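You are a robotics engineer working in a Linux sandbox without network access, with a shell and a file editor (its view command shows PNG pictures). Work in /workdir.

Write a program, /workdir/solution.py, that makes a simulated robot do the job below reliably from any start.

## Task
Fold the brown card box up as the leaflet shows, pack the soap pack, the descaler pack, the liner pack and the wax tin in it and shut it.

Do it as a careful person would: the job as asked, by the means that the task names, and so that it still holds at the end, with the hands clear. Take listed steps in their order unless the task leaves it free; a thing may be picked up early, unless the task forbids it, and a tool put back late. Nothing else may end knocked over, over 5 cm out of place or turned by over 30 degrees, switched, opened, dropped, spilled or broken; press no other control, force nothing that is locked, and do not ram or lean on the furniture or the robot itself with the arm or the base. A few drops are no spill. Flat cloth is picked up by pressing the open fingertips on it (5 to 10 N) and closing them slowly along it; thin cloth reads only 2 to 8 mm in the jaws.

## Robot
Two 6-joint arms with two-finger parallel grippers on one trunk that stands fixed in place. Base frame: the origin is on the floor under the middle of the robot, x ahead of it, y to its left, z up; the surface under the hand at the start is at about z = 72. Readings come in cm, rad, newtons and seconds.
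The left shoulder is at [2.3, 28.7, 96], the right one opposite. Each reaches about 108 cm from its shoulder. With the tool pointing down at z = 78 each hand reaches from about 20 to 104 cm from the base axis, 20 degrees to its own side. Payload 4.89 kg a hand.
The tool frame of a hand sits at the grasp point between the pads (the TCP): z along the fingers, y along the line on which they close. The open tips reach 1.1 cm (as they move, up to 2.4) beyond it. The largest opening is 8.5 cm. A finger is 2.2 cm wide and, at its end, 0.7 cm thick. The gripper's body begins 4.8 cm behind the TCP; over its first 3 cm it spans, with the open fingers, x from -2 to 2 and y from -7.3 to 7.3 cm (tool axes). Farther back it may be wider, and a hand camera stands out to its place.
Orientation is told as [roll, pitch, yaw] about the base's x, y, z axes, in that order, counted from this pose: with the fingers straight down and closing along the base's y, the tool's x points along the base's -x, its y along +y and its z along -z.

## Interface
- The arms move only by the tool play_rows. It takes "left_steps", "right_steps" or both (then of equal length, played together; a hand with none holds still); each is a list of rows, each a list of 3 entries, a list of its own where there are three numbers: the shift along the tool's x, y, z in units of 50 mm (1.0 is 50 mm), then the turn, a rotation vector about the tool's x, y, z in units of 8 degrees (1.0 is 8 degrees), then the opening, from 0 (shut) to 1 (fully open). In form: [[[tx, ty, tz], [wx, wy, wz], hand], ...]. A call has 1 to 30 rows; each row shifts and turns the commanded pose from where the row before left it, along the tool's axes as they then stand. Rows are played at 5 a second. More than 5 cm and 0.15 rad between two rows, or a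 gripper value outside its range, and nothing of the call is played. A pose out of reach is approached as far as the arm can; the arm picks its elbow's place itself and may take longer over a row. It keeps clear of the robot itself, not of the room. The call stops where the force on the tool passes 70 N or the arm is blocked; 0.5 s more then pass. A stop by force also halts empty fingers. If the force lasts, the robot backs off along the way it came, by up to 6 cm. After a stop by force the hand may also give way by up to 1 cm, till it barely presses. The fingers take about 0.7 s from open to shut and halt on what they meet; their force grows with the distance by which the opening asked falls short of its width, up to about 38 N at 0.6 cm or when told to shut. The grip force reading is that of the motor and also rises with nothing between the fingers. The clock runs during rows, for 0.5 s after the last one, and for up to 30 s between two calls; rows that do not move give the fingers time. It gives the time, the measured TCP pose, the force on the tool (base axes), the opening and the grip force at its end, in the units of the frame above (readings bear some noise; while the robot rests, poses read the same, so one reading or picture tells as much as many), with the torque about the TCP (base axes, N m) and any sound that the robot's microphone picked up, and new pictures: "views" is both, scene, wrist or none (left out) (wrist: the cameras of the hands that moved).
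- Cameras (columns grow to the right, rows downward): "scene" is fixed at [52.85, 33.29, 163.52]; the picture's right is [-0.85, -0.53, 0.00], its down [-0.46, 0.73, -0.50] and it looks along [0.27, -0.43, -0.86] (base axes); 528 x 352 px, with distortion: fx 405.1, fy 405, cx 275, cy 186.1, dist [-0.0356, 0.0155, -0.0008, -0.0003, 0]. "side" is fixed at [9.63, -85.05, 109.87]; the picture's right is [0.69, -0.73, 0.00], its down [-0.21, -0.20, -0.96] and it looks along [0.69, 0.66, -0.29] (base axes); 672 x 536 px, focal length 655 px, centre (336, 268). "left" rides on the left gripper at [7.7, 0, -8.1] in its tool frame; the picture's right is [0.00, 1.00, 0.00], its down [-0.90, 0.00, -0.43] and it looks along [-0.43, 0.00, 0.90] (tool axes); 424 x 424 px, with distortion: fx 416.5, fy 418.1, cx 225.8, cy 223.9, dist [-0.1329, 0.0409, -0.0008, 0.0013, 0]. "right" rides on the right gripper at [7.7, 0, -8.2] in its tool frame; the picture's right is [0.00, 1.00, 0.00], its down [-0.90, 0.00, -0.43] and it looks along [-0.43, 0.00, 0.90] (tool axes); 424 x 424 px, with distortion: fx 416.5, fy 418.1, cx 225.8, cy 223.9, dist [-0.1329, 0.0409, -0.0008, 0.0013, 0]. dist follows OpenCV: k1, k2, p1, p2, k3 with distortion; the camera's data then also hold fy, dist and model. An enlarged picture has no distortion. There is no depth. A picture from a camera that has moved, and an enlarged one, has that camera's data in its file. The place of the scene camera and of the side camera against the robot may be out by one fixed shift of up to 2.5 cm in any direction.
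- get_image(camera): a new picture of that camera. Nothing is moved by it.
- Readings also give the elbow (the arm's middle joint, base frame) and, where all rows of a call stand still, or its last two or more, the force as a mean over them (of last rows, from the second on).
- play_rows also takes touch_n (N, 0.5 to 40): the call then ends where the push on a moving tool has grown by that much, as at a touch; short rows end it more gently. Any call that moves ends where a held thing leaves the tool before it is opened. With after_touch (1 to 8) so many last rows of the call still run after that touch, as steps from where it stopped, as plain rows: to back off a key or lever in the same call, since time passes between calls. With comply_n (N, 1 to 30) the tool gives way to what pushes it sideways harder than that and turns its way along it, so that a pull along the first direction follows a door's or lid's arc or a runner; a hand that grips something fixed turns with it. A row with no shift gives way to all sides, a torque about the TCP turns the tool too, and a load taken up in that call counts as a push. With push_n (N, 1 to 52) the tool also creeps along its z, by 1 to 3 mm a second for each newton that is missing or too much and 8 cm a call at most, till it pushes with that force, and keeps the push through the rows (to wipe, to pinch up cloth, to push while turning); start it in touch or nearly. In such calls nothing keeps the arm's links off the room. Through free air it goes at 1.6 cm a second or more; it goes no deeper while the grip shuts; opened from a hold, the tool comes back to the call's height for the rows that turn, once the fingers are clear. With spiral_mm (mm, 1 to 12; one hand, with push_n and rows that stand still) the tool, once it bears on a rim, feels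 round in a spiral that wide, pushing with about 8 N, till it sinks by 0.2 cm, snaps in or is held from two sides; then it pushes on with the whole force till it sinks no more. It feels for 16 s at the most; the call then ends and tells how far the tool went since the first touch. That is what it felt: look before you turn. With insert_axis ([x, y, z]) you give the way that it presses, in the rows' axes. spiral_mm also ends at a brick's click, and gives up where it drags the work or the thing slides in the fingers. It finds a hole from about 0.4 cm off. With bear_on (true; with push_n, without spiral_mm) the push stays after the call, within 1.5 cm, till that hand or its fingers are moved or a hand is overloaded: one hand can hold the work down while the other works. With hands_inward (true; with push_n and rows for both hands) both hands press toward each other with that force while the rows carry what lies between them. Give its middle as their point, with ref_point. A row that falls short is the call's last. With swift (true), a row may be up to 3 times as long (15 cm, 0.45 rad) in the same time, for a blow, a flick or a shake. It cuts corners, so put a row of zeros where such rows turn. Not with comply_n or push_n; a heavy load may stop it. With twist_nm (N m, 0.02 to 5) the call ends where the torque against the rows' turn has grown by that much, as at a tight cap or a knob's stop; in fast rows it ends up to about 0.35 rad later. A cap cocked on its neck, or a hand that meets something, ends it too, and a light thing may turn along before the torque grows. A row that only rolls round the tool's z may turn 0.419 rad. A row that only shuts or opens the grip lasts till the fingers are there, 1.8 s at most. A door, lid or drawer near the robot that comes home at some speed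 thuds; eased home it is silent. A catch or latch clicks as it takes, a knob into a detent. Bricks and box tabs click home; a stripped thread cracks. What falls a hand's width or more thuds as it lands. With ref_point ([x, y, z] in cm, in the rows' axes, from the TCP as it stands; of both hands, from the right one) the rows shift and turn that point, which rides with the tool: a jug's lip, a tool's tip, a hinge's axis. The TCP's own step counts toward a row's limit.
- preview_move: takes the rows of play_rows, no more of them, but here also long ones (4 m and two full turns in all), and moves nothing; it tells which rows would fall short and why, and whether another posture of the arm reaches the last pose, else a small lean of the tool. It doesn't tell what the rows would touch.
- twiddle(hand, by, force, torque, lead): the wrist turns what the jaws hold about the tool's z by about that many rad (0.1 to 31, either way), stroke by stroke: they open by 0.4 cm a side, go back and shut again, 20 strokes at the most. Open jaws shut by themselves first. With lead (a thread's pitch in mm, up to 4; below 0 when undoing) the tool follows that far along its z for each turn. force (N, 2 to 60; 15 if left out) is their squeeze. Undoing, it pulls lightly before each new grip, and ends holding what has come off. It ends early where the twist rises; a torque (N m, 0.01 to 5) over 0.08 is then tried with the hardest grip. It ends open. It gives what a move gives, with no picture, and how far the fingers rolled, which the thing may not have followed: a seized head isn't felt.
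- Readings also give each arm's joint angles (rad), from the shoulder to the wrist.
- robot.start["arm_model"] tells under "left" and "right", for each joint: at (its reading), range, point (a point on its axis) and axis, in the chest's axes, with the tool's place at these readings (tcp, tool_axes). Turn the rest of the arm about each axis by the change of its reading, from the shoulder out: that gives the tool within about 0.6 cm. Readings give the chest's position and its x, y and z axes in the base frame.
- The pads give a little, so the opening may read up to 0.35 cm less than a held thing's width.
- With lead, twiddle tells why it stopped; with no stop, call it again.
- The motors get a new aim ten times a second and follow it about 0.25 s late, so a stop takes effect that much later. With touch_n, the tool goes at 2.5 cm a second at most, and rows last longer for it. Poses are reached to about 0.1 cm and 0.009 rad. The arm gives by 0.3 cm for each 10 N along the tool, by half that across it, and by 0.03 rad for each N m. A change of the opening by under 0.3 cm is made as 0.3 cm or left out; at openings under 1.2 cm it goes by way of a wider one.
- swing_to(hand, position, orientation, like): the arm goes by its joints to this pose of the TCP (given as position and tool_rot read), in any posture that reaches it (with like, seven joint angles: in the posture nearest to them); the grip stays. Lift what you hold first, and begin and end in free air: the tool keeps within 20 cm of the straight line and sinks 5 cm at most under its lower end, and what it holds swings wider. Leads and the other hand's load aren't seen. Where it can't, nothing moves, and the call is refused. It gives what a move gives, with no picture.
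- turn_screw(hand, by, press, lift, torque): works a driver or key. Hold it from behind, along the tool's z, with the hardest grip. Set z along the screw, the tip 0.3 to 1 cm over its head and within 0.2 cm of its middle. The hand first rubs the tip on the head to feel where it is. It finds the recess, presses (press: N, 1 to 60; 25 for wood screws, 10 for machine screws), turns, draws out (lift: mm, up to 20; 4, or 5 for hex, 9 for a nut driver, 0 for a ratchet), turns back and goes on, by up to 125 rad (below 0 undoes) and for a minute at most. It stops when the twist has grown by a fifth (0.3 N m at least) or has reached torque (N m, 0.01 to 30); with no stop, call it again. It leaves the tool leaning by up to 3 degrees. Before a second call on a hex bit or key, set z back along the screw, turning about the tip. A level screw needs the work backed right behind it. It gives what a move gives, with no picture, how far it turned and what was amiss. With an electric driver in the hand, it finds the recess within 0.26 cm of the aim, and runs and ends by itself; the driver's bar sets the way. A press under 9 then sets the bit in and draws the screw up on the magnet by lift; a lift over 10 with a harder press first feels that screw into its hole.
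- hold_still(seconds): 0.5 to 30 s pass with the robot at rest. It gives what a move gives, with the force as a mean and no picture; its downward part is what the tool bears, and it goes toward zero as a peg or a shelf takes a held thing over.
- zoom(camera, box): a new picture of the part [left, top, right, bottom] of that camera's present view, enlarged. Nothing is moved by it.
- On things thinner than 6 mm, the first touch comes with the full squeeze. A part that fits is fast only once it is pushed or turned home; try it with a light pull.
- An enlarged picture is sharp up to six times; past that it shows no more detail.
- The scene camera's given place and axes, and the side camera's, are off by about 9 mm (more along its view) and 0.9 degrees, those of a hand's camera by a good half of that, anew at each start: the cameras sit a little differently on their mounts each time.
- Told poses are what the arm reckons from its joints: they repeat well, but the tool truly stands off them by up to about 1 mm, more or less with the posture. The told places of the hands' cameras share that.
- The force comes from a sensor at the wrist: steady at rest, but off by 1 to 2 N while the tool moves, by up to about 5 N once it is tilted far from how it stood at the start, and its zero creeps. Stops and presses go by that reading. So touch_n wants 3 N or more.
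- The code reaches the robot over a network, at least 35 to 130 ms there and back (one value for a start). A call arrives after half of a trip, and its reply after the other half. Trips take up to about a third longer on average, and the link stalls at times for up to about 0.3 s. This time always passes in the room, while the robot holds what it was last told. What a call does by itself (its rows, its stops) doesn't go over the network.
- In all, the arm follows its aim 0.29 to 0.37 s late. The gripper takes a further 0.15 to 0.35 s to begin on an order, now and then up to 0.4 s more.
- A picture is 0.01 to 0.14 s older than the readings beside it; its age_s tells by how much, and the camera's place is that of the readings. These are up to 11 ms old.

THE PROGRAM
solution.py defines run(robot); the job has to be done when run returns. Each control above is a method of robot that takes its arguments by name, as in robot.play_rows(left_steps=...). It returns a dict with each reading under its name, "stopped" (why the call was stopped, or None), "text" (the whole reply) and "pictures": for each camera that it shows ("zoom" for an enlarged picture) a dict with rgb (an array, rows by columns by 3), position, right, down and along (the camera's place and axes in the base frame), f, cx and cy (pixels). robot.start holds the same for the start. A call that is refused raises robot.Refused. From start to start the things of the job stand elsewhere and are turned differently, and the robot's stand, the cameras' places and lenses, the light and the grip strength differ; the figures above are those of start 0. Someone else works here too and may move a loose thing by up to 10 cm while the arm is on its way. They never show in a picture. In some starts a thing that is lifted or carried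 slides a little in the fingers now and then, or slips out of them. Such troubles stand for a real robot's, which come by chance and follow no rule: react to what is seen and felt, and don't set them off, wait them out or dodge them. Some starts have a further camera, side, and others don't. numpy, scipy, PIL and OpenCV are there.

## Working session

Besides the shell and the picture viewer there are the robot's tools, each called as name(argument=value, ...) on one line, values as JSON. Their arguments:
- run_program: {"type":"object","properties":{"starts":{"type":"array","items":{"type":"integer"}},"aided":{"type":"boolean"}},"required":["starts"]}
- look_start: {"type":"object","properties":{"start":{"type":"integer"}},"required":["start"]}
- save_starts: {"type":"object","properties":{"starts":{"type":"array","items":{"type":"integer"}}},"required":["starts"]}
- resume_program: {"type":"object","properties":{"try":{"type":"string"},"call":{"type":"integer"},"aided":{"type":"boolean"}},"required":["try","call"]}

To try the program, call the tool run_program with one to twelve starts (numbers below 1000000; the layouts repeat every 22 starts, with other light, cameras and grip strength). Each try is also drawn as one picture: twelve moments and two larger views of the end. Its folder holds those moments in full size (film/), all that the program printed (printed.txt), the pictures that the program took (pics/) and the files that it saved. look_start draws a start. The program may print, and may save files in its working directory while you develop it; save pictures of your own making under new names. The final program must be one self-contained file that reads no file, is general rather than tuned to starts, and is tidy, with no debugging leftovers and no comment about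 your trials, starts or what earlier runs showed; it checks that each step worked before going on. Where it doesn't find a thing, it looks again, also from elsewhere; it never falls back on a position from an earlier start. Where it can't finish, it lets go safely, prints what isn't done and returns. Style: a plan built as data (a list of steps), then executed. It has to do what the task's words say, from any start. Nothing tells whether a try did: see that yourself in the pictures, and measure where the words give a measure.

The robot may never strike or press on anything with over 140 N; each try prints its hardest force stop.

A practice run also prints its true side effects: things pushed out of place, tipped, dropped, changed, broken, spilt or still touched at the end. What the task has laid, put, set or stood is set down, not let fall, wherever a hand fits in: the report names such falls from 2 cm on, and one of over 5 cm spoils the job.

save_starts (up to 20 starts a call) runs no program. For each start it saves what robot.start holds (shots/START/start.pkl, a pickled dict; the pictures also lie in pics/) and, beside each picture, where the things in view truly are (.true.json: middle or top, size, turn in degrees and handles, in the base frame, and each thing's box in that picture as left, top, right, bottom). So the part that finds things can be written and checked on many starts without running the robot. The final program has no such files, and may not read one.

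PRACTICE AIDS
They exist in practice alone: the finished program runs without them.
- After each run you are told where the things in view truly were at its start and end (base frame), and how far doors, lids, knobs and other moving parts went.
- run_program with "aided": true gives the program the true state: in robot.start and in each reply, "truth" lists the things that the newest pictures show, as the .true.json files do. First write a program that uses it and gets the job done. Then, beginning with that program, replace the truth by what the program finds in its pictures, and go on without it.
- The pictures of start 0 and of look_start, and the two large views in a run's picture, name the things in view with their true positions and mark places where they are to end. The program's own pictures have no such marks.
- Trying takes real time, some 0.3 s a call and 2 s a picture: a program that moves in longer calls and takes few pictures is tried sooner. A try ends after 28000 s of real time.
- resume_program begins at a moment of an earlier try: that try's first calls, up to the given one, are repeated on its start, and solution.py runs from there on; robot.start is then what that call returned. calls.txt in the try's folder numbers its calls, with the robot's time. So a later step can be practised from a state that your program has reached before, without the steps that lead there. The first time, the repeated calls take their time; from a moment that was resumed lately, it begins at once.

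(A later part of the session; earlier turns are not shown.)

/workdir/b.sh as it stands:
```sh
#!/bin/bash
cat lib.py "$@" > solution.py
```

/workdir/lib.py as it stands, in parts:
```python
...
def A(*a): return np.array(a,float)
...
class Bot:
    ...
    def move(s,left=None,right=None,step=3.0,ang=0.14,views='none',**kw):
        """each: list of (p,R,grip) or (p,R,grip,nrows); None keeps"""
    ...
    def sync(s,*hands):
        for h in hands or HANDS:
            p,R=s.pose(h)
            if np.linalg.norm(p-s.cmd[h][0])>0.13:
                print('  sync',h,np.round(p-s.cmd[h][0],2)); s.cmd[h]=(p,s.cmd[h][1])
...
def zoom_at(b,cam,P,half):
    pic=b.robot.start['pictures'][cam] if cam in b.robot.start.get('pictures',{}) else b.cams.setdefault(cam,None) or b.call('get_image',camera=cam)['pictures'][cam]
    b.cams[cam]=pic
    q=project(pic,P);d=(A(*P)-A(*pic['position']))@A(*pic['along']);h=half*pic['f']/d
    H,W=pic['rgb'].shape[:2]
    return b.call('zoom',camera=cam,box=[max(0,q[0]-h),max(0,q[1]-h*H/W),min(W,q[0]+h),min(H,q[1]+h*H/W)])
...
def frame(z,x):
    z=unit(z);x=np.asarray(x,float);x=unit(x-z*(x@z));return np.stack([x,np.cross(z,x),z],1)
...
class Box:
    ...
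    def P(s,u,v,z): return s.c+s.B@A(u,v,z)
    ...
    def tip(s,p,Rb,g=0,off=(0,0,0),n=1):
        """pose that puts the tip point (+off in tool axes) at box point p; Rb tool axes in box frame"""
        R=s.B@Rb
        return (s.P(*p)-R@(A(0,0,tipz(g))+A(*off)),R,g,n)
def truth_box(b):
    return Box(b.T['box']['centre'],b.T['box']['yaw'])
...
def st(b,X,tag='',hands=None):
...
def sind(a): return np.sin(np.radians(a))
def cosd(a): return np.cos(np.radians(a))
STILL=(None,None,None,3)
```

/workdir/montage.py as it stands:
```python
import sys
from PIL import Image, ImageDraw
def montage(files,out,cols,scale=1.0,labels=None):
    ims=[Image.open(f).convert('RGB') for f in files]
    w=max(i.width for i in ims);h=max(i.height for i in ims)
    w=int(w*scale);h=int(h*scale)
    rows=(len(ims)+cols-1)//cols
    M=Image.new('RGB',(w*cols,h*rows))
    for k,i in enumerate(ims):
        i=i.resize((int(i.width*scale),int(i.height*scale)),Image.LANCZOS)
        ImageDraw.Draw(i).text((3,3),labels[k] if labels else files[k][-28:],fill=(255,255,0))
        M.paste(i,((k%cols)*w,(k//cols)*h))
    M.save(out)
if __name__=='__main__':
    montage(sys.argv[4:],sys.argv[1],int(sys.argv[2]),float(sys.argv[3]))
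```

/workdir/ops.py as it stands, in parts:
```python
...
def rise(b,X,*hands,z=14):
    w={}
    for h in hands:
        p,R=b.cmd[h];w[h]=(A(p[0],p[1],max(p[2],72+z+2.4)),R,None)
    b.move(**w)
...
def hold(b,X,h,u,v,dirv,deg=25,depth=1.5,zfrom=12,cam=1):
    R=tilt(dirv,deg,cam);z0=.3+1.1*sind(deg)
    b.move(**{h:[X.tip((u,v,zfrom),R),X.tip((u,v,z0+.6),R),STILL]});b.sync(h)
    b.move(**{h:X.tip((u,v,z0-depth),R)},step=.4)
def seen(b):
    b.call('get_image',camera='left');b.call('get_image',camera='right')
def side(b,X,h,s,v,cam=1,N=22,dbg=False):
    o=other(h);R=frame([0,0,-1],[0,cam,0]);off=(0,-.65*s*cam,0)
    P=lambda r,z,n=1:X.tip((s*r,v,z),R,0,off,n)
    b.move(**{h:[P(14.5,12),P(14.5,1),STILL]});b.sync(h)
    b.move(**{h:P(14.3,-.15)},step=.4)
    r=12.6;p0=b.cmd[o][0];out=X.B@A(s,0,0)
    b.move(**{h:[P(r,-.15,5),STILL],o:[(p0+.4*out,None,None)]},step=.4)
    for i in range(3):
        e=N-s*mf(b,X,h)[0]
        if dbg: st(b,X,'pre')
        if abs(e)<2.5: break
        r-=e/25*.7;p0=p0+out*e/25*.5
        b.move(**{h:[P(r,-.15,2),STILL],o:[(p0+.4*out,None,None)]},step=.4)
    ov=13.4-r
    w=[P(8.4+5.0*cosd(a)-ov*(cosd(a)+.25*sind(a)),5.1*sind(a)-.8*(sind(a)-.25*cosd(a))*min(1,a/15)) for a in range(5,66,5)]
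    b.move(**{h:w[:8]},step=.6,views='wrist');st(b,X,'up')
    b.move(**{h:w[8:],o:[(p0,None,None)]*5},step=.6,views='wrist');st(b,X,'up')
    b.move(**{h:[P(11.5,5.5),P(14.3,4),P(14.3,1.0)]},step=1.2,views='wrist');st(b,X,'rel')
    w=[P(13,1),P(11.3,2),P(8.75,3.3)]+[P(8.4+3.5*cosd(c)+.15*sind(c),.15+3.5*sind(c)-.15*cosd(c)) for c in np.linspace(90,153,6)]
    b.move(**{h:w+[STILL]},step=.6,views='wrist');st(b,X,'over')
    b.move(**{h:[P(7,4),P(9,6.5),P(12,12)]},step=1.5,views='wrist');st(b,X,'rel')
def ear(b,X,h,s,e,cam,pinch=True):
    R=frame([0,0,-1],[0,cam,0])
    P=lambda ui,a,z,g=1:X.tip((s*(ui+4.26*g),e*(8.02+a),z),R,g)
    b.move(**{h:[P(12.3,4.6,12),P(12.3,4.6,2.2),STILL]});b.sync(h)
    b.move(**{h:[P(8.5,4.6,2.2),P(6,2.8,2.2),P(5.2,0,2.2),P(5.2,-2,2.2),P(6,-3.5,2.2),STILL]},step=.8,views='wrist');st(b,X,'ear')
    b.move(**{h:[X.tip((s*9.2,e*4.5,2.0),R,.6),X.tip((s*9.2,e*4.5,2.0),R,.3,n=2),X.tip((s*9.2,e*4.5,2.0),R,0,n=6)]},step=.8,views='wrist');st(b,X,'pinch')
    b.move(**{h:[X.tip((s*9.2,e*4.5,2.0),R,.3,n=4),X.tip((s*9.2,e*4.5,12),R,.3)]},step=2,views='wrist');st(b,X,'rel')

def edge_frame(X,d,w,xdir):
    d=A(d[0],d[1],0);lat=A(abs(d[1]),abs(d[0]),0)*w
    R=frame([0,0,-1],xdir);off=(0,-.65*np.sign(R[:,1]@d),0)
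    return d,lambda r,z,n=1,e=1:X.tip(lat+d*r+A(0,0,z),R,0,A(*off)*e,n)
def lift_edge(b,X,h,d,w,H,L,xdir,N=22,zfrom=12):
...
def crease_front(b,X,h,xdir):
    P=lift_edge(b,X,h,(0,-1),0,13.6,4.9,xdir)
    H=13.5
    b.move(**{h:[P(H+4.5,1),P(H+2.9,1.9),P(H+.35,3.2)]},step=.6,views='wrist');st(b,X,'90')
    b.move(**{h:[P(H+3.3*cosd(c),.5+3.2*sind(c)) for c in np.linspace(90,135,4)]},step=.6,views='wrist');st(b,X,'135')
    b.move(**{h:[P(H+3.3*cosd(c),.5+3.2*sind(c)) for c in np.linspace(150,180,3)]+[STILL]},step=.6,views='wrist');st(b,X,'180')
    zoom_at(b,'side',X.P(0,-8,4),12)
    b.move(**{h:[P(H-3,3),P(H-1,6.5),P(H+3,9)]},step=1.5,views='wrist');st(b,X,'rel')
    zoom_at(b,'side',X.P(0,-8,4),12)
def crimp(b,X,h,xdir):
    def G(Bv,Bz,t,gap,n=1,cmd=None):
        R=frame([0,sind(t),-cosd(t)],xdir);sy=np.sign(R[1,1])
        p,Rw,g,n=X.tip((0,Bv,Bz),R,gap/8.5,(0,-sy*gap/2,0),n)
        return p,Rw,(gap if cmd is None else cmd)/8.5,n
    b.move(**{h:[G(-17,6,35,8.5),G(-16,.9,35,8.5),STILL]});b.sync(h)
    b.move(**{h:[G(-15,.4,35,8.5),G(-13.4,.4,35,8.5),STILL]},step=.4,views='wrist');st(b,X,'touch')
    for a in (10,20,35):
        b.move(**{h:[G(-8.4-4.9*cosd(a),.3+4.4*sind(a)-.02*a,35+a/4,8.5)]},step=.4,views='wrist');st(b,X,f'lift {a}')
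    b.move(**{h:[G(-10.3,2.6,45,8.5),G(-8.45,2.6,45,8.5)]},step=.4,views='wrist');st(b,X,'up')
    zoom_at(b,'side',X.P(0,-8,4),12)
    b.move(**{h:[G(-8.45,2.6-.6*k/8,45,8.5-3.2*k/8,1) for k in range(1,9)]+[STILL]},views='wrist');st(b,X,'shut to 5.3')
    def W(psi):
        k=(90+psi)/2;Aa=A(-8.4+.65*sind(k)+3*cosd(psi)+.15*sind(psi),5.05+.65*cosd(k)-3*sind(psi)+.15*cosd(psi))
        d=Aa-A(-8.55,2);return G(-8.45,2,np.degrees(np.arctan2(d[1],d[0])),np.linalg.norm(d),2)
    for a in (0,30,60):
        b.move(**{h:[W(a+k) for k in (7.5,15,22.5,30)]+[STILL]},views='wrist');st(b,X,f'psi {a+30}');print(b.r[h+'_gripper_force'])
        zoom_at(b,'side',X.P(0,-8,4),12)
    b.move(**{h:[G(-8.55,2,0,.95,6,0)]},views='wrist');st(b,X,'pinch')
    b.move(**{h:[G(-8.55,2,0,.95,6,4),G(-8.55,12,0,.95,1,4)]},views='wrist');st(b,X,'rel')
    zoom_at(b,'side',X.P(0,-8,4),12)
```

resume_program(try="021_start5", call=66, aided=true)

```text
start 5: the program ran to its end; ended at 224 s after 40 calls; force stops 1, the hardest at 70 N; side effects: none; picture: runs/023_start5/film.png
truly, at the start (base frame, cm): brown card box middle [74.7, -9.5, 72.1], turned 164.0 degrees; soap pack middle [77.5, 20.5, 73.0], turned -8.0 degrees; brown card box inside top [74.7, -9.6, 72.3], turned 164.0 degrees; descaler pack middle [76.7, 40.3, 72.9], turned 112.0 degrees; liner pack middle [92.8, 26.4, 73.0], turned -61.0 degrees; wax tin middle [63.1, 17.7, 72.9], turned -90.0 degrees; brown card box right side middle [64.0, -6.5, 72.1], turned to 0.0 degrees (shut 90.0, open 0.0); brown card box right back ear middle [61.1, -16.9, 72.1], turned to 0.0 degrees (shut 90.0, open 0.0); brown card box right front ear middle [67.0, 4.1, 72.1], turned to -0.0 degrees (shut 90.0,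 open 0.0); lift rod middle [73.5, 54.7, 82.8], turned -90.0 degrees; brown card box back wall middle [71.8, -20.0, 72.1], turned to -0.0 degrees (shut 90.0, open 0.0); brown card box right lid wing middle [59.2, -27.5, 72.1], turned to 0.0 degrees (shut 90.0, open 0.0); yellow tray middle [54.6, 57.0, 73.4], turned -90.0 degrees; brown card box front wall middle [77.7, 1.0, 72.1], turned to -0.0 degrees (shut 90.0, open 0.0); brown card box wall top middle [78.4, 3.7, 72.1], turned to -0.0 degrees (shut 90.0, open 0.0); brown card box lid middle [69.0, -29.9, 72.1], turned to 0.0 degrees (shut 90.0, open 0.0)
truly, at the end (base frame, cm): brown card box middle [61.4, -8.7, 72.2], turned -179.0 degrees; soap pack middle [77.5, 20.5, 73.0], turned -8.0 degrees; brown card box inside top [61.4, -8.9, 72.3], turned -179.0 degrees; descaler pack middle [76.7, 40.3, 72.9], turned 112.0 degrees; liner pack middle [92.8, 26.4, 73.0], turned -61.0 degrees; wax tin middle [63.1, 17.7, 72.9], turned -90.0 degrees; brown card box inner wall middle [61.2, 1.2, 78.0], turned to 84.5 degrees (shut 90.0, open 0.0); brown card box wall top middle [61.2, 2.9, 76.3], turned to 6.4 degrees (shut 90.0, open 0.0); brown card box right front ear middle [54.8, -0.6, 75.3], turned to 87.6 degrees (shut 90.0, open 0.0); brown card box front wall middle [61.2, 1.2, 74.1], turned to 51.9 degrees (shut 90.0, open 0.0); brown card box left front ear middle [67.7, -0.6, 75.3], turned to 91.1 degrees (shut 90.0, open 0.0); brown card box right side middle [52.1, -8.9, 74.5], turned to 75.0 degrees (shut 90.0, open 0.0); brown card box right back ear middle [54.9, -16.6, 75.2], turned to 95.6 degrees (shut 90.0, open 0.0); brown card box left back ear middle [68.2, -16.3, 75.2], turned to 96.5 degrees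 (shut 90.0, open 0.0); brown card box left side middle [70.7, -8.5, 74.5], turned to 74.6 degrees (shut 90.0, open 0.0); brown card box back wall middle [61.6, -19.6, 72.2], turned to 0.0 degrees (shut 90.0, open 0.0)
truly, parts that move: brown card box right side turns from 90 (shut) to 0 (open) degrees: 0 at the start, 0 to 84.7 on the way, 75 at the end; brown card box right back ear turns from 90 (shut) to 0 (open) degrees: 0 at the start, 0 to 95.7 on the way, 95.6 at the end; brown card box right front ear turns from 90 (shut) to 0 (open) degrees: -0 at the start, -0 to 111.9 on the way, 87.6 at the end; brown card box back wall turns from 90 (shut) to 0 (open) degrees: -0 at the start, -0 to -0 on the way, 0 at the end; brown card box right lid wing turns from 90 (shut) to 0 (open) degrees: 0 at the start, 0 to 0 on the way, 0 at the end; brown card box front wall turns from 90 (shut) to 0 (open) degrees: -0 at the start, -0.1 to 92 on the way, 51.9 at the end; brown card box wall top turns from 90 (shut) to 0 (open) degrees: -0 at the start, -1.1 to 20.3 on the way, 6.4 at the end; brown card box lid turns from 90 (shut) to 0 (open) degrees: 0 at the start, 0 to 0 on the way, -0 at the end
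[9] up |l [ -0.  -18.7   1.7] F[  1 -21   4] g=0.0 iw=10 lbe=97 lfe=97 ls=74 rbe=96 rfe=96 rs=75 wt=9 [-0.2  0.1  0.1] -179.0 0
[10] up |l [ -0.  -17.8   3.2] F[  2 -19  11] g=0.0 iw=27 wt=13 [-0.2  0.1  0.1] -179.0 0
[11] up |l [ -0.  -16.    4.4] F[  3 -10  14] g=0.0 iw=62 wt=6 [-0.2  0.1  0.1] -179.0 0
[12] rel |l [  0. -20.   1.] F[0 0 0] g=0.0 iw=28 wt=0 [-0.3  0.1  0.1] -179.0 0
[13] 90 |l [ -0.  -14.6   3.3] F[-1 -4  1] g=0.0 fw=8 iw=79 wt=12 [-0.3  0.1  0.1] -179.0 0
[14] 135 |l [ -0.1 -11.9   2.9] F[ 0 -4  1] g=0.0 fw=6 iw=124 [-0.3  0.2  0.1] -179.0 0
[15] 180 |l [ -0.  -10.8   0.8] F[ 1 -2  6] g=0.0 fw=-0 iw=155 wt=20 [-0.3  0.2  0.1] -179.0 0
[18] rel |l [ -0.  -17.2   9. ] F[0 0 0] g=0.0 iw=84 wt=6 [-0.3  0.2  0.1] -179.0 0
[21] touch |l [ -0.1 -10.3   2.8] F[  1 -10  -2] g=8.55  [-0.3  0.2  0.1] -179.0 0
[22] lift 10 |l [ -0.1 -10.3   3.5] F[  0 -11  -2] g=8.55 fw=6 iw=86 wt=8 [-0.4  0.2  0.1] -179.0 0
[23] lift 20 |l [ -0.1 -10.2   4.2] F[ -1 -13  -2] g=8.55 fw=12 wt=8 [-0.4  0.2  0.1] -179.0 0
[24] lift 35 |l [ -0.1 -10.1   5.2] F[  2 -20   2] g=8.55 fw=21 wt=10 [-0.4  0.2  0.1] -179.0 0
[25] up |l [-0.  -5.6  5.6] F[-1 -5 -2] g=8.53 fw=76 iw=84 wt=6 [-0.4  0.4  0.1] -179.0 0
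[28] shut to 5.3 |l [-0.1 -6.4  4.2] F[-1  2  6] g=5.45 fw=84 iw=86 lfe=101 ls=76 rfe=99 rs=76 [-0.5  0.4  0.1] -179.0 0
[29] psi 30 |l [-0.1 -6.2  4.3] F[ 3 11 26] g=4.48 fw=90 iw=91 lfe=111 ls=80 rfe=109 rs=80 wt=4 [-0.5  0.4  0.1] -179.0 0
17.8
[31] psi 60 |l [-0.2 -6.4  4.5] F[ 4 15 38] g=3.92 fw=92 iw=96 lfe=114 ls=84 rfe=112 rs=84 [-0.5  0.1  0.1] -179.0 0
28.6
  NOTE 33 ['stops so far: 1, the hardest at 70 N']
  stopped: row 9 (left hand): the force on the tool passed its limit a
[33] psi 90 |l [-0.2 -7.1  4.1] F[ 1 -3  3] g=2.93 fw=90 iw=122 lfe=104 ls=92 rfe=91 rs=85 wt=-1 [-0.6  0.   0.1] -179.0 0
28.5
  NOTE 35 ['stops so far: 1, the hardest at 70 N']
[35] pinch |l [-0.3 -7.2  4. ] F[ 0 14 38] g=2.76 fw=91 rs=84 wt=3 [-0.6  0.   0.1] -179.0 0
  NOTE 36 ['stops so far: 1, the hardest at 70 N']
[36] rel |l [ 0.1 -8.1 12.2] F[0 0 0] g=3.96 fw=52 iw=84 ls=75 rfe=88 rs=75 wt=6 [-0.4 -1.2  0.2] -179.0 0
  NOTE 38 ['stops so far: 1, the hardest at 70 N']
```

```bash
cd /workdir; python3 montage.py v/a.png 3 0.8 $(ls runs/023_start5/pics/*zoom.png | tail -7)
```

```text
(no output)
```

View /workdir/v/a.png

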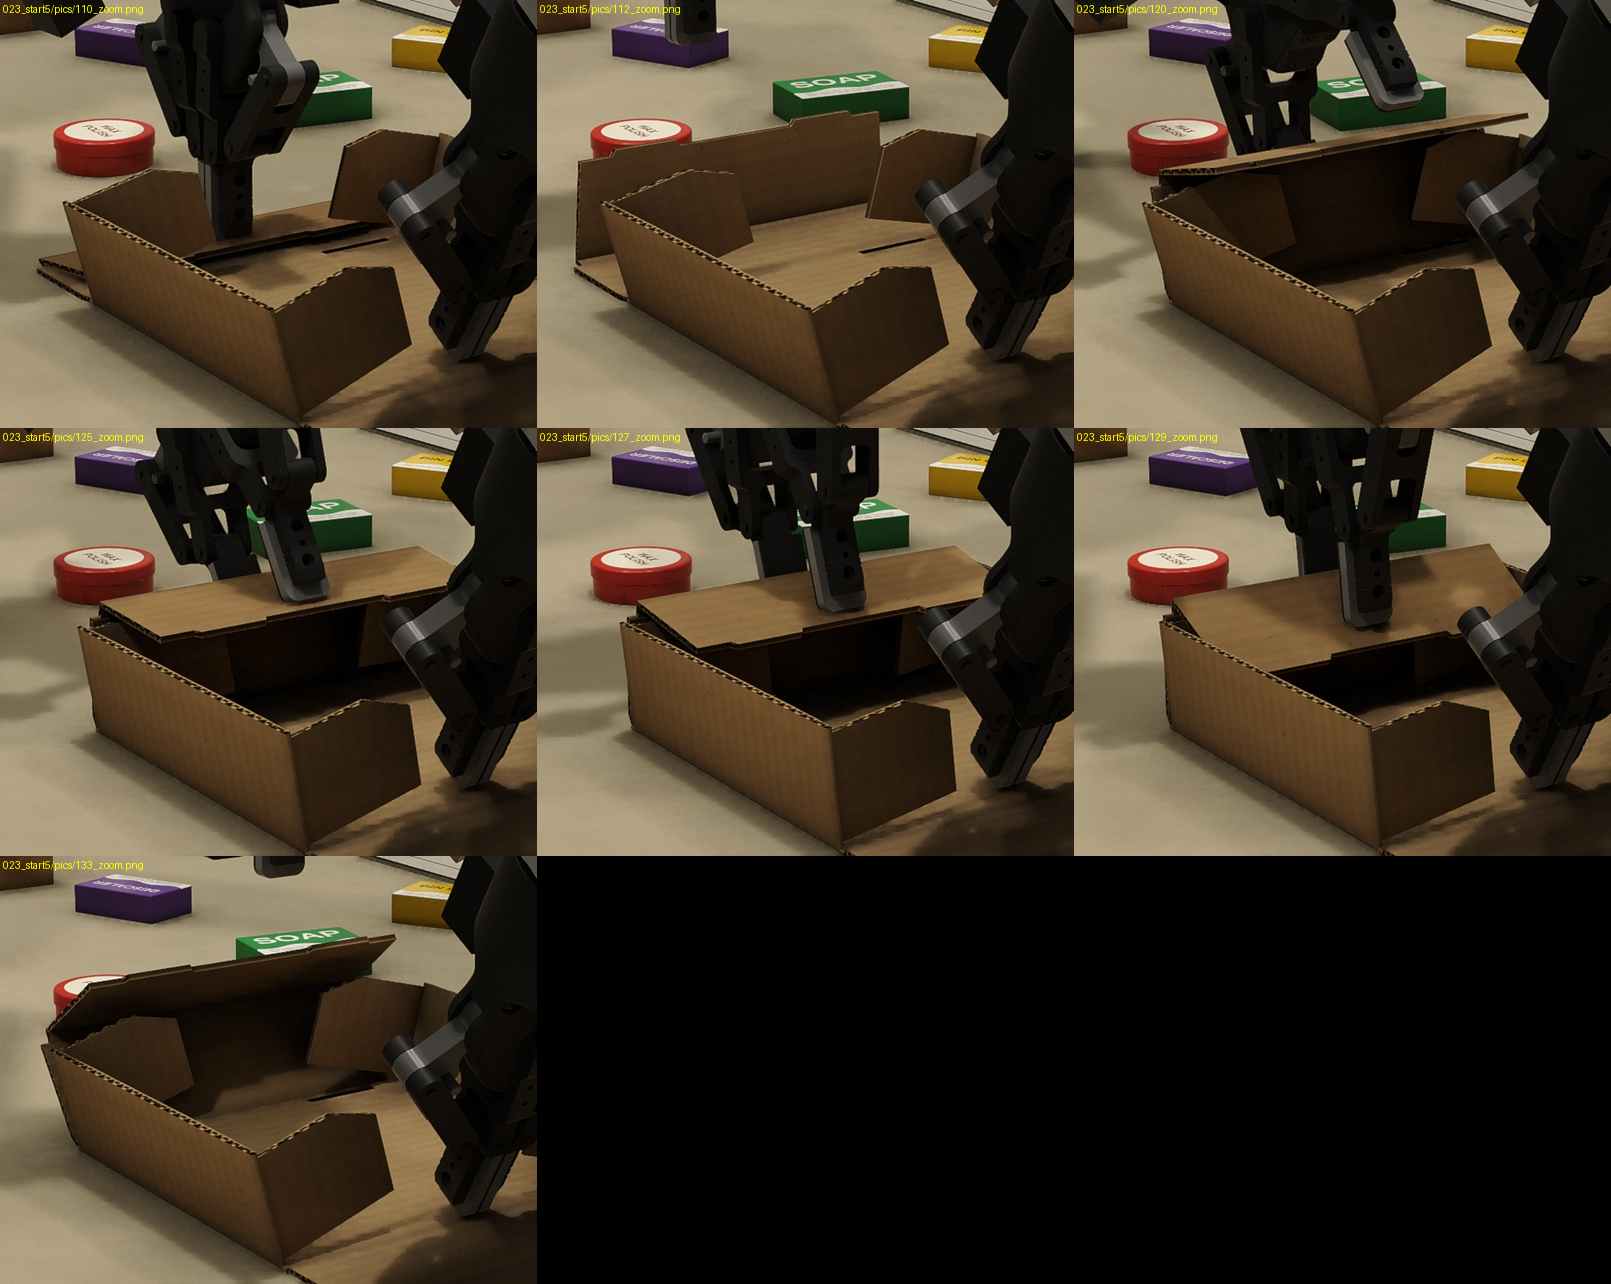

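```bash
cd /workdir
python3 - <<'E'
s=open('/workdir/ops.py').read()
s=s.replace("""    b.move(**{h:[X.tip((s*9.2,e*4.5,2.0),R,.6)""","""    if not pinch:
        b.move(**{h:[P(5.2,-2,2.2),P(5.2,-1,7),P(5.2,-1,12)]},step=1.5,views='wrist');st(b,X,'rel');return
    b.move(**{h:[X.tip((s*9.2,e*4.5,2.0),R,.6)""").replace('s*9.2','s*8.75')
s=s.replace("np.linspace(150,180,3)]+[STILL]","np.linspace(145,160,3)]+[STILL]")
open('/workdir/ops.py','w').write(s)
E
cat > e1.py <<'E'
def run(robot):
    b=Bot(robot);seen(b);X=truth_box(b);b.watch=['right']
    hold(b,X,'left',3,-3,(0,-1),deg=32,depth=2.2)
    side(b,X,'right',-1,-3)
    rise(b,X,'left');seen(b);X=truth_box(b)
    hold(b,X,'left',0,-6,(0,-1),depth=1)
    ear(b,X,'right',1,1,1)
    ear(b,X,'right',-1,1,1)
    rise(b,X,'left','right');seen(b);X=truth_box(b);b.watch=['left']
    b.move(left=X.tip((8,-13,14),frame([0,0,-1],[0,-1,0]),1))
    hold(b,X,'right',0,11,(0,1),depth=1)
    ear(b,X,'left',1,-1,-1,False)
    ear(b,X,'left',-1,-1,-1,False)
    rise(b,X,'left','right');seen(b);X=truth_box(b)
    b.move(left=X.tip((0,-19,14),frame([0,0,-1],[1,0,0]),0))
    hold(b,X,'right',0,4,(0,1),deg=25,depth=2)
    crease_front(b,X,'left',[1,0,0])
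    crimp(b,X,'left',[1,0,0])
    rise(b,X,'right');seen(b)
E
./b.sh ops.py e1.py
```

```text
(no output)
```

resume_program(try="020_start5", call=22, aided=true)

```text
start 5: the program ran to its end; ended at 218 s after 78 calls; force stops 0; side effects: none; picture: runs/024_start5/film.png
truly, at the start (base frame, cm): brown card box middle [74.7, -9.5, 72.1], turned 164.0 degrees; soap pack middle [77.5, 20.5, 73.0], turned -8.0 degrees; brown card box inside top [74.7, -9.6, 72.3], turned 164.0 degrees; descaler pack middle [76.7, 40.3, 72.9], turned 112.0 degrees; liner pack middle [92.8, 26.4, 73.0], turned -61.0 degrees; wax tin middle [63.1, 17.7, 72.9], turned -90.0 degrees; brown card box right side middle [64.0, -6.5, 72.1], turned to 0.0 degrees (shut 90.0, open 0.0); brown card box right back ear middle [61.1, -16.9, 72.1], turned to 0.0 degrees (shut 90.0, open 0.0); brown card box right front ear middle [67.0, 4.1, 72.1], turned to -0.0 degrees (shut 90.0, open 0.0); lift rod middle [73.5, 54.7, 82.8], turned -90.0 degrees; brown card box back wall middle [71.8, -20.0, 72.1], turned to -0.0 degrees (shut 90.0, open 0.0); brown card box right lid wing middle [59.2, -27.5, 72.1], turned to 0.0 degrees (shut 90.0, open 0.0); yellow tray middle [54.6, 57.0, 73.4], turned -90.0 degrees; brown card box front wall middle [77.7, 1.0, 72.1], turned to -0.0 degrees (shut 90.0, open 0.0); brown card box wall top middle [78.4, 3.7, 72.1], turned to -0.0 degrees (shut 90.0, open 0.0); brown card box lid middle [69.0, -29.9, 72.1], turned to 0.0 degrees (shut 90.0, open 0.0)
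truly, at the end (base frame, cm): brown card box middle [60.8, -10.1, 72.2], turned -179.0 degrees; soap pack middle [77.5, 20.5, 73.0], turned -8.0 degrees; brown card box inside top [60.8, -10.3, 72.3], turned -179.0 degrees; descaler pack middle [76.7, 40.3, 72.9], turned 112.0 degrees; liner pack middle [92.8, 26.4, 73.0], turned -61.0 degrees; wax tin middle [63.1, 17.7, 72.9], turned -90.0 degrees; brown card box inner wall middle [60.6, 1.4, 78.2], turned to 70.8 degrees (shut 90.0, open 0.0); brown card box wall top middle [60.6, 2.1, 75.7], turned to -0.1 degrees (shut 90.0, open 0.0); brown card box front wall middle [60.6, 0.1, 73.8], turned to 42.9 degrees (shut 90.0, open 0.0); brown card box right front ear middle [54.0, -1.5, 75.3], turned to 77.4 degrees (shut 90.0, open 0.0); brown card box left front ear middle [67.3, -1.3, 75.3], turned to 77.2 degrees (shut 90.0, open 0.0); brown card box right back ear middle [54.1, -18.0, 75.3], turned to 95.8 degrees (shut 90.0, open 0.0); brown card box left back ear middle [67.6, -17.8, 75.3], turned to 96.0 degrees (shut 90.0, open 0.0); brown card box right side middle [51.4, -10.2, 74.5], turned to 73.0 degrees (shut 90.0, open 0.0); brown card box left side middle [70.1, -10.0, 74.5], turned to 72.9 degrees (shut 90.0, open 0.0); brown card box back wall middle [60.9, -21.0, 72.1], turned to -0.0 degrees (shut 90.0, open 0.0)
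truly, parts that move: brown card box right side turns from 90 (shut) to 0 (open) degrees: 0 at the start, 0 to 88.9 on the way, 73 at the end; brown card box right back ear turns from 90 (shut) to 0 (open) degrees: 0 at the start, -5.1 to 172 on the way, 95.8 at the end; brown card box right front ear turns from 90 (shut) to 0 (open) degrees: -0 at the start, -5.1 to 147.3 on the way, 77.4 at the end; brown card box back wall turns from 90 (shut) to 0 (open) degrees: -0 at the start, -0.2 to -0 on the way, -0 at the end; brown card box right lid wing turns from 90 (shut) to 0 (open) degrees: 0 at the start, 0 to 0 on the way, 0 at the end; brown card box front wall turns from 90 (shut) to 0 (open) degrees: -0 at the start, -0.1 to 80.8 on the way, 42.9 at the end; brown card box wall top turns from 90 (shut) to 0 (open) degrees: -0 at the start, -2.3 to 12.9 on the way, -0.1 at the end; brown card box lid turns from 90 (shut) to 0 (open) degrees: 0 at the start, 0 to 0.2 on the way, -0 at the end
=96 rs=75 [0.1 0.1 0.1] 180.0 0
[23] ear |r [-10.3   4.4   2.2] F[0 0 0] g=8.53 lbe=147 ls=71 [0.1 0.1 0.1] 180.0 0
[24] pinch |r [-8.5  4.4  2. ] F[ 4 -1 -2] g=0.99 lbe=172 ls=89 [-0.2  0.1  0.2] -180.0 0
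[25] rel |r [-8.8  4.4 12.1] F[0 0 0] g=2.56 lbe=96 ls=74 [-0.2  0.1  0.1] -180.0 0
  sync right [0.   0.12 0.17]
[33] ear |l [10.3 -4.5  2.2] F[-1 -1  0] g=8.53 rfe=147 rs=72 [0.  0.  0.1] -180.0 0
[34] rel |l [ 9.5 -7.  12. ] F[-1  0  0] g=8.53 rfe=77 rs=68 [0.  0.  0.1] -180.0 0
  sync left [-0.04 -0.14  0.06]
[36] ear |l [-10.3  -4.6   2.2] F[ 0 -1  0] g=8.53 lfe=146 ls=72 [0.  0.  0.1] -180.0 0
[37] rel |l [-9.5 -7.1 12. ] F[0 0 0] g=8.53 lfe=77 ls=67 [0.  0.  0.1] -180.0 0
  sync left [ 0.13  0.09 -0.14]
[47] up |l [ -0.  -18.7   1.7] F[  1 -22   5] g=0.0 iw=11 wt=10 [-0.1  0.   0.1] -180.0 0
[48] up |l [ -0.1 -17.8   3.2] F[  1 -19  12] g=0.0 iw=28 wt=13 [-0.1  0.   0.1] -180.0 0
[49] up |l [ -0.1 -16.    4.4] F[ 0 -9 14] g=0.0 iw=64 wt=6 [-0.1  0.1  0.1] -180.0 0
[50] rel |l [ -0.  -19.9   1.1] F[ 0 -1  0] g=0.0 iw=29 wt=0 [-0.1  0.1  0.1] -179.0 0
[51] 90 |l [ -0.  -14.6   3.3] F[ 1 -4  0] g=0.0 fw=10 iw=79 [-0.2  0.1  0.1] -179.0 0
[52] 135 |l [ -0.  -12.    2.9] F[ 0 -4  2] g=0.0 fw=8 iw=126 wt=11 [-0.2  0.1  0.1] -179.0 0
[53] 180 |l [ -0.  -11.1   1.7] F[ 0 -3  2] g=0.0 fw=2 iw=150 wt=10 [-0.2  0.1  0.1] -179.0 0
[56] rel |l [  0.  -17.2   9. ] F[0 0 0] g=0.0 fw=4 iw=79 wt=1 [-0.2  0.1  0.1] -179.0 0
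[59] touch |l [ -0.1 -10.1   2.9] F[-1 -6 -3] g=8.53 fw=7 [-0.2  0.1  0.1] -179.0 0
[60] lift 10 |l [ -0.  -10.    3.4] F[-1 -4 -4] g=8.53 fw=12 [-0.2  0.1  0.1] -179.0 0
[61] lift 20 |l [ 0.  -9.9  4.1] F[ 0 -6 -4] g=8.55 fw=19 [-0.2  0.1  0.1] -179.0 0
[62] lift 35 |l [-0.1 -9.4  5.1] F[-1 -4 -4] g=8.53 fw=29 [-0.2  0.1  0.1] -179.0 0
[63] up |l [-0.  -5.7  5.7] F[-2 -6 -1] g=8.53 fw=81 iw=72 lfe=90 rfe=89 [-0.2  0.1  0.1] -179.0 0
[65] shut to 5.3 |l [ 0.  -6.7  4.9] F[ 3 -1 17] g=6.2 fw=80 iw=81 ls=69 rs=70 wt=-2 [-0.2  0.1  0.1] -179.0 0
[66] psi 30 |l [-0.1 -7.   4.2] F[ 3 -5 22] g=5.32 fw=72 iw=90 lfe=83 ls=72 rfe=83 rs=72 [-0.2  0.1  0.1] -179.0 0
27.5
[68] psi 60 |l [-0.1 -7.1  3.6] F[ 2  2 17] g=4.84 iw=93 lfe=84 ls=73 rfe=84 rs=73 [-0.2  0.1  0.1] -179.0 0
32.3
[70] psi 90 |l [-0.1 -8.1  2.8] F[ 1 -5 10] g=4.28 fw=74 iw=79 wt=0 [-0.2  0.1  0.1] -179.0 0
20.7
[72] pinch |l [-0.1 -8.2  2.7] F[-1 -4  8] g=4.33 iw=81 [-0.2  0.1  0.1] -179.0 0
[74] rel |l [-0.  -8.  12.2] F[0 0 0] g=3.88 fw=43 iw=71 lfe=77 rfe=77 [-0.3  0.1  0.1] -179.0 0
```

```bash
cd /workdir; python3 montage.py v/a.png 3 0.8 $(ls runs/024_start5/pics/*zoom.png | tail -6)
```

```text
(no output)
```

View /workdir/v/a.png

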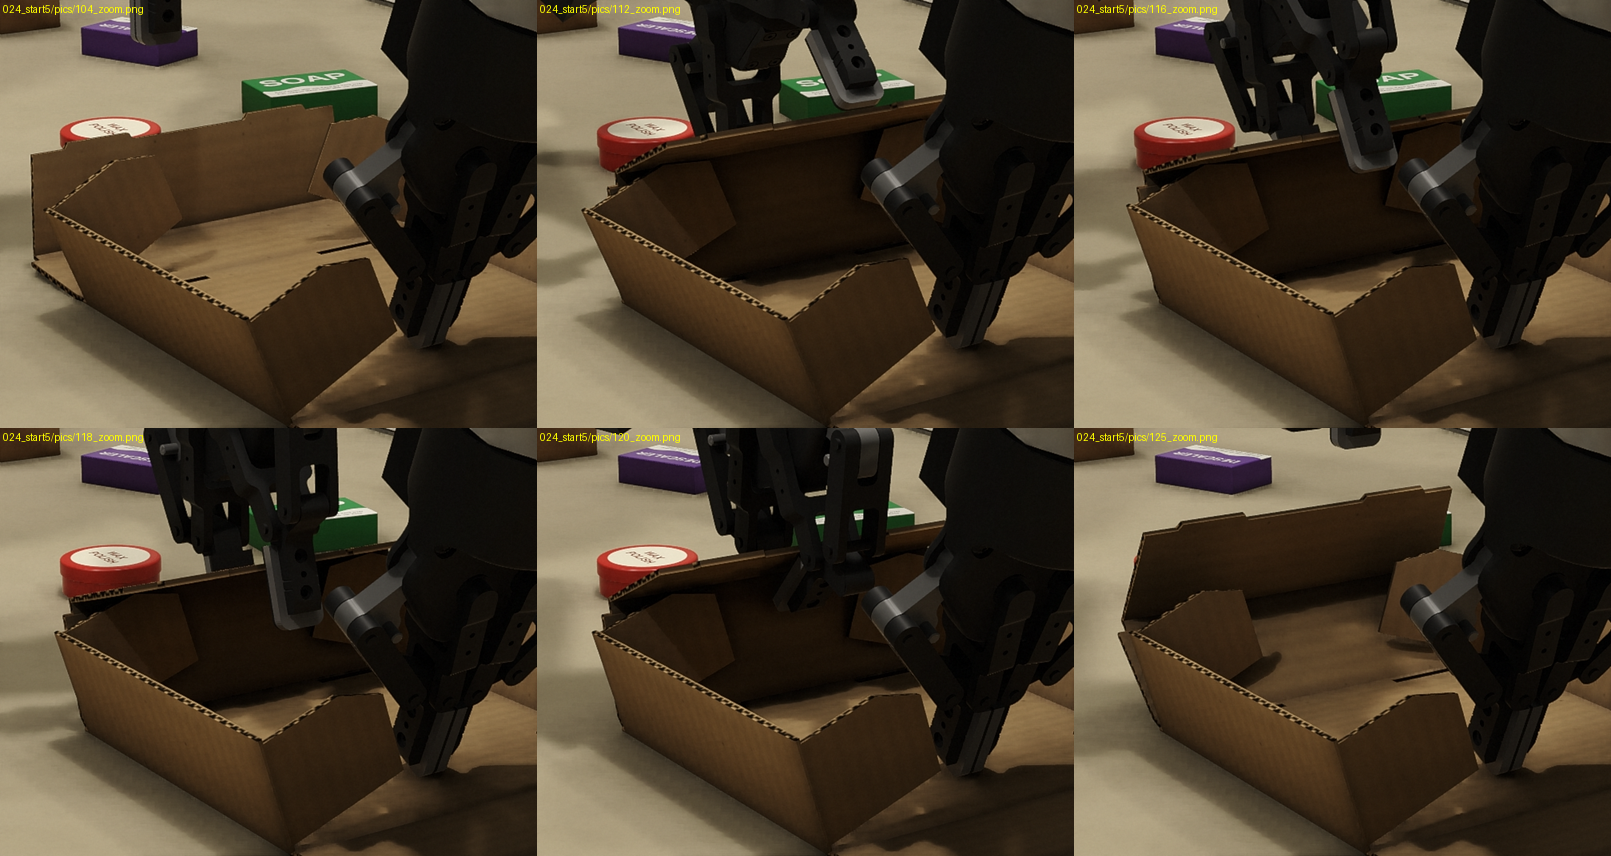

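```bash
cd /workdir
cat > e1.py <<'E'
def run(robot):
    b=Bot(robot);seen(b);X=truth_box(b);b.watch=['right']
    hold(b,X,'left',-6,-3,(-.5,-1),deg=32,depth=1.2)
    d,P=edge_frame(X,(1,0),0,[0,1,0]);h='right'
    b.move(right=[P(11,12),P(11,3.5),STILL]);b.sync(h)
    b.move(right=[P(8.4+4*cosd(c),.15+4*sind(c)) for c in np.linspace(90,140,6)],step=.6,views='wrist');st(b,X,'140')
    for z in (2.2,1.7,1.2,.7,.2,-.3,-.8):
        b.move(right=[P(4.6,z),STILL],step=.3,views='wrist');st(b,X,f'z {z}')
    zoom_at(b,'side',X.P(0,0,2),16)
    b.move(right=[P(5,3),P(9,6.5),P(12,12)],step=1.5,views='wrist');st(b,X,'rel')
    rise(b,X,'left');seen(b);st(b,X)
E
./b.sh ops.py e1.py
```

```text
(no output)
```

resume_program(try="020_start5", call=22, aided=true)

```text
start 5: the program ran to its end; ended at 77 s after 19 calls; force stops 0; side effects: none; picture: runs/025_start5/film.png
truly, at the start (base frame, cm): brown card box middle [74.7, -9.5, 72.1], turned 164.0 degrees; soap pack middle [77.5, 20.5, 73.0], turned -8.0 degrees; brown card box inside top [74.7, -9.6, 72.3], turned 164.0 degrees; descaler pack middle [76.7, 40.3, 72.9], turned 112.0 degrees; liner pack middle [92.8, 26.4, 73.0], turned -61.0 degrees; wax tin middle [63.1, 17.7, 72.9], turned -90.0 degrees; brown card box right side middle [64.0, -6.5, 72.1], turned to 0.0 degrees (shut 90.0, open 0.0); brown card box right back ear middle [61.1, -16.9, 72.1], turned to 0.0 degrees (shut 90.0, open 0.0); brown card box right front ear middle [67.0, 4.1, 72.1], turned to -0.0 degrees (shut 90.0, open 0.0); lift rod middle [73.5, 54.7, 82.8], turned -90.0 degrees; brown card box back wall middle [71.8, -20.0, 72.1], turned to -0.0 degrees (shut 90.0, open 0.0); brown card box right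 lid wing middle [59.2, -27.5, 72.1], turned to 0.0 degrees (shut 90.0, open 0.0); yellow tray middle [54.6, 57.0, 73.4], turned -90.0 degrees; brown card box front wall middle [77.7, 1.0, 72.1], turned to -0.0 degrees (shut 90.0, open 0.0); brown card box wall top middle [78.4, 3.7, 72.1], turned to -0.0 degrees (shut 90.0, open 0.0); brown card box lid middle [69.0, -29.9, 72.1], turned to 0.0 degrees (shut 90.0, open 0.0)
truly, at the end (base frame, cm): brown card box middle [60.4, -10.0, 72.2], turned -180.0 degrees; soap pack middle [77.5, 20.5, 73.0], turned -8.0 degrees; brown card box inside top [60.4, -10.1, 72.3], turned -180.0 degrees; descaler pack middle [76.7, 40.3, 72.9], turned 112.0 degrees; liner pack middle [92.8, 26.4, 73.0], turned -61.0 degrees; wax tin middle [63.1, 17.7, 72.9], turned -90.0 degrees; brown card box right side middle [52.0, -10.0, 74.6], turned to 96.4 degrees (shut 90.0, open 0.0); brown card box right front ear middle [50.0, 0.2, 74.8], turned to -44.2 degrees (shut 90.0, open 0.0); brown card box right back ear middle [50.1, -20.0, 74.8], turned to -44.2 degrees (shut 90.0, open 0.0); brown card box left side middle [71.5, -9.9, 72.2], turned to 0.1 degrees (shut 90.0, open 0.0); brown card box left front ear middle [71.5, 1.1, 72.2], turned to 0.3 degrees (shut 90.0, open 0.0); brown card box front wall middle [60.4, 0.9, 72.2], turned to 0.1 degrees (shut 90.0, open 0.0); brown card box wall top middle [60.4, 3.7, 72.2], turned to 0.0 degrees (shut 90.0, open 0.0); brown card box inner wall middle [60.4, 6.5, 72.2], turned to 0.0 degrees (shut 90.0, open 0.0); brown card box back wall middle [60.4, -20.8, 72.2], turned to 0.0 degrees (shut 90.0, open 0.0); brown card box left back ear middle [71.5, -20.7, 72.2], turned to 0.0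 degrees (shut 90.0, open 0.0)
truly, parts that move: brown card box right side turns from 90 (shut) to 0 (open) degrees: 0 at the start, 0 to 162.4 on the way, 96.4 at the end; brown card box right back ear turns from 90 (shut) to 0 (open) degrees: 0 at the start, -78.9 to 0 on the way, -44.2 at the end; brown card box right front ear turns from 90 (shut) to 0 (open) degrees: -0 at the start, -78.9 to -0 on the way, -44.2 at the end; brown card box back wall turns from 90 (shut) to 0 (open) degrees: -0 at the start, -0.2 to 0.1 on the way, 0 at the end; brown card box right lid wing turns from 90 (shut) to 0 (open) degrees: 0 at the start, 0 to 0 on the way, 0 at the end; brown card box front wall turns from 90 (shut) to 0 (open) degrees: -0 at the start, -0 to 0.1 on the way, 0.1 at the end; brown card box wall top turns from 90 (shut) to 0 (open) degrees: -0 at the start, -0 to -0 on the way, 0 at the end; brown card box lid turns from 90 (shut) to 0 (open) degrees: 0 at the start, 0 to 0 on the way, -0 at the end
[6] 140 |r [ 6.1 -0.1  2.8] F[6 1 3] g=0.0 rbe=-9 rfe=-9 rs=139 [-0.1  0.1  0.1] 180.0 0
[7] z 2.2 |r [ 5.6 -0.   2.4] F[10  2  7] g=0.0 rbe=-27 rfe=-27 rs=146 [-0.2  0.1  0.1] -180.0 0
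[8] z 1.7 |r [ 5.4 -0.   2.1] F[ 6  2 10] g=0.0 rbe=-44 rfe=-44 rs=151 [-0.2  0.1  0.1] -180.0 0
[9] z 1.2 |r [ 5.2 -0.   1.6] F[ 2  1 11] g=0.0 rbe=-69 rfe=-69 rs=158 [-0.2  0.1  0.1] -180.0 0
[10] z 0.7 |r [ 5.1 -0.   1.5] F[ 1  3 18] g=0.0 rbe=-77 rfe=-77 rs=160 [-0.2  0.1  0.1] -180.0 0
[11] z 0.2 |r [ 5.1 -0.   1.4] F[ 3  5 29] g=0.0 rbe=-79 rfe=-79 rs=162 [-0.2  0.1  0.1] -180.0 0
[12] z -0.3 |r [ 5.1 -0.   1.3] F[ 7  6 41] g=0.0  [-0.2  0.1  0.1] -180.0 0
[13] z -0.8 |r [ 5.1 -0.   1.3] F[ 7  6 52] g=0.0  [-0.2  0.1  0.1] -180.0 0
[16] rel |r [12.7  0.  12.1] F[ 0  0 -1] g=0.0 rbe=-44 rfe=-44 rs=96 [-0.2  0.1  0.1] -180.0 0
[19]  |r [12.6  0.  12. ] F[0 0 0] g=0.0  [-0.2  0.1  0.2] -180.0 0
```

```bash
cd /workdir
python3 - <<'E'
s=open('/workdir/ops.py').read()
a=s.index("def side(");e=s.index("def edge_frame(")
s=s[:a]+'''def over_side(b,X,h,s,v,xdir,P=None):
    if P is None:
        d,P=edge_frame(X,(s,0),v,xdir)
        b.move(**{h:[P(11,12),P(11,3.5),STILL]});b.sync(h);w=[]
    else: w=[P(13,1),P(11.3,2)]
    w+=[P(8.4+4*cosd(c),.15+4*sind(c)) for c in np.linspace(90,140,6)]+[P(4.7,2),P(4.6,1.1),STILL]
    b.move(**{h:w},step=.6,views='wrist');st(b,X,'over')
    b.move(**{h:[P(5.5,3),P(10,5.5),P(12,12)]},step=1.5,views='wrist');st(b,X,'rel')
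def ear(b,X,h,s,e,xdir,amax=148):
    R=frame([0,0,-1],xdir)
    P=lambda a,z=2.2,r=4.2:X.tip((s*(8.4-r*sind(a)),e*(8.02+r*cosd(a)),z),R,0)
    b.move(**{h:[P(-85,12),P(-85),STILL]});b.sync(h)
    b.move(**{h:[P(a) for a in np.linspace(-70,amax-20,14)]+[STILL]},step=1.2,views='wrist');st(b,X,'ear')
    b.move(**{h:[P(a) for a in np.linspace(amax-35,40,5)]+[P(40,12)]},step=2,views='wrist');st(b,X,'rel')
'''+s[e:]
s=s.replace("""[G(-10.3,2.6,45,8.5),G(-8.45,2.6,45,8.5)]""","""[G(-10.3,2.6,48,8.5),G(-8.2,3.2,54,8.5)]""")
s=s.replace("""[G(-8.45,2.6-.6*k/8,45,8.5-3.2*k/8,1) for k in range(1,9)]+[STILL]""","""[G(-8.2,3.2,54,8.5-4*k/8,1) for k in range(1,9)]+[STILL]""")
s=s.replace("d=Aa-A(-8.55,2);return G(-8.45,2,","zB=3-psi/90;d=Aa-A(-8.55,zB);return G(-8.4,zB,")
open('/workdir/ops.py','w').write(s)
E
cat > e1.py <<'E'
def run(robot):
    b=Bot(robot);seen(b);X=truth_box(b);b.watch=['right']
    hold(b,X,'left',-6,-3,(-.5,-1),deg=32,depth=1.2)
    over_side(b,X,'right',1,0,[0,1,0])
    rise(b,X,'left');seen(b);X=truth_box(b)
    hold(b,X,'left',4,-3,(0,-1),deg=32,depth=2.2)
    P=lift_edge(b,X,'right',(-1,0),-3,8.4,5.1,[0,1,0])
    over_side(b,X,'right',-1,-3,[0,1,0],P)
    rise(b,X,'left');seen(b);X=truth_box(b)
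    hold(b,X,'left',0,-6,(0,-1),depth=1)
    ear(b,X,'right',1,1,[0,1,0])
    ear(b,X,'right',-1,1,[0,1,0])
    rise(b,X,'left','right');seen(b);X=truth_box(b);b.watch=['left']
    b.move(left=X.tip((8,-13,14),frame([0,0,-1],[0,-1,0]),0))
    hold(b,X,'right',0,11,(0,1),depth=1)
    ear(b,X,'left',1,-1,[0,-1,0])
    ear(b,X,'left',-1,-1,[0,-1,0])
    rise(b,X,'left','right');seen(b);X=truth_box(b)
    b.move(left=X.tip((0,-19,14),frame([0,0,-1],[1,0,0]),0))
    hold(b,X,'right',0,5,(0,1),deg=25,depth=2)
    crease_front(b,X,'left',[1,0,0])
    crimp(b,X,'left',[1,0,0])
    rise(b,X,'right');seen(b)
E
./b.sh ops.py e1.py
```

```text
(no output)
```

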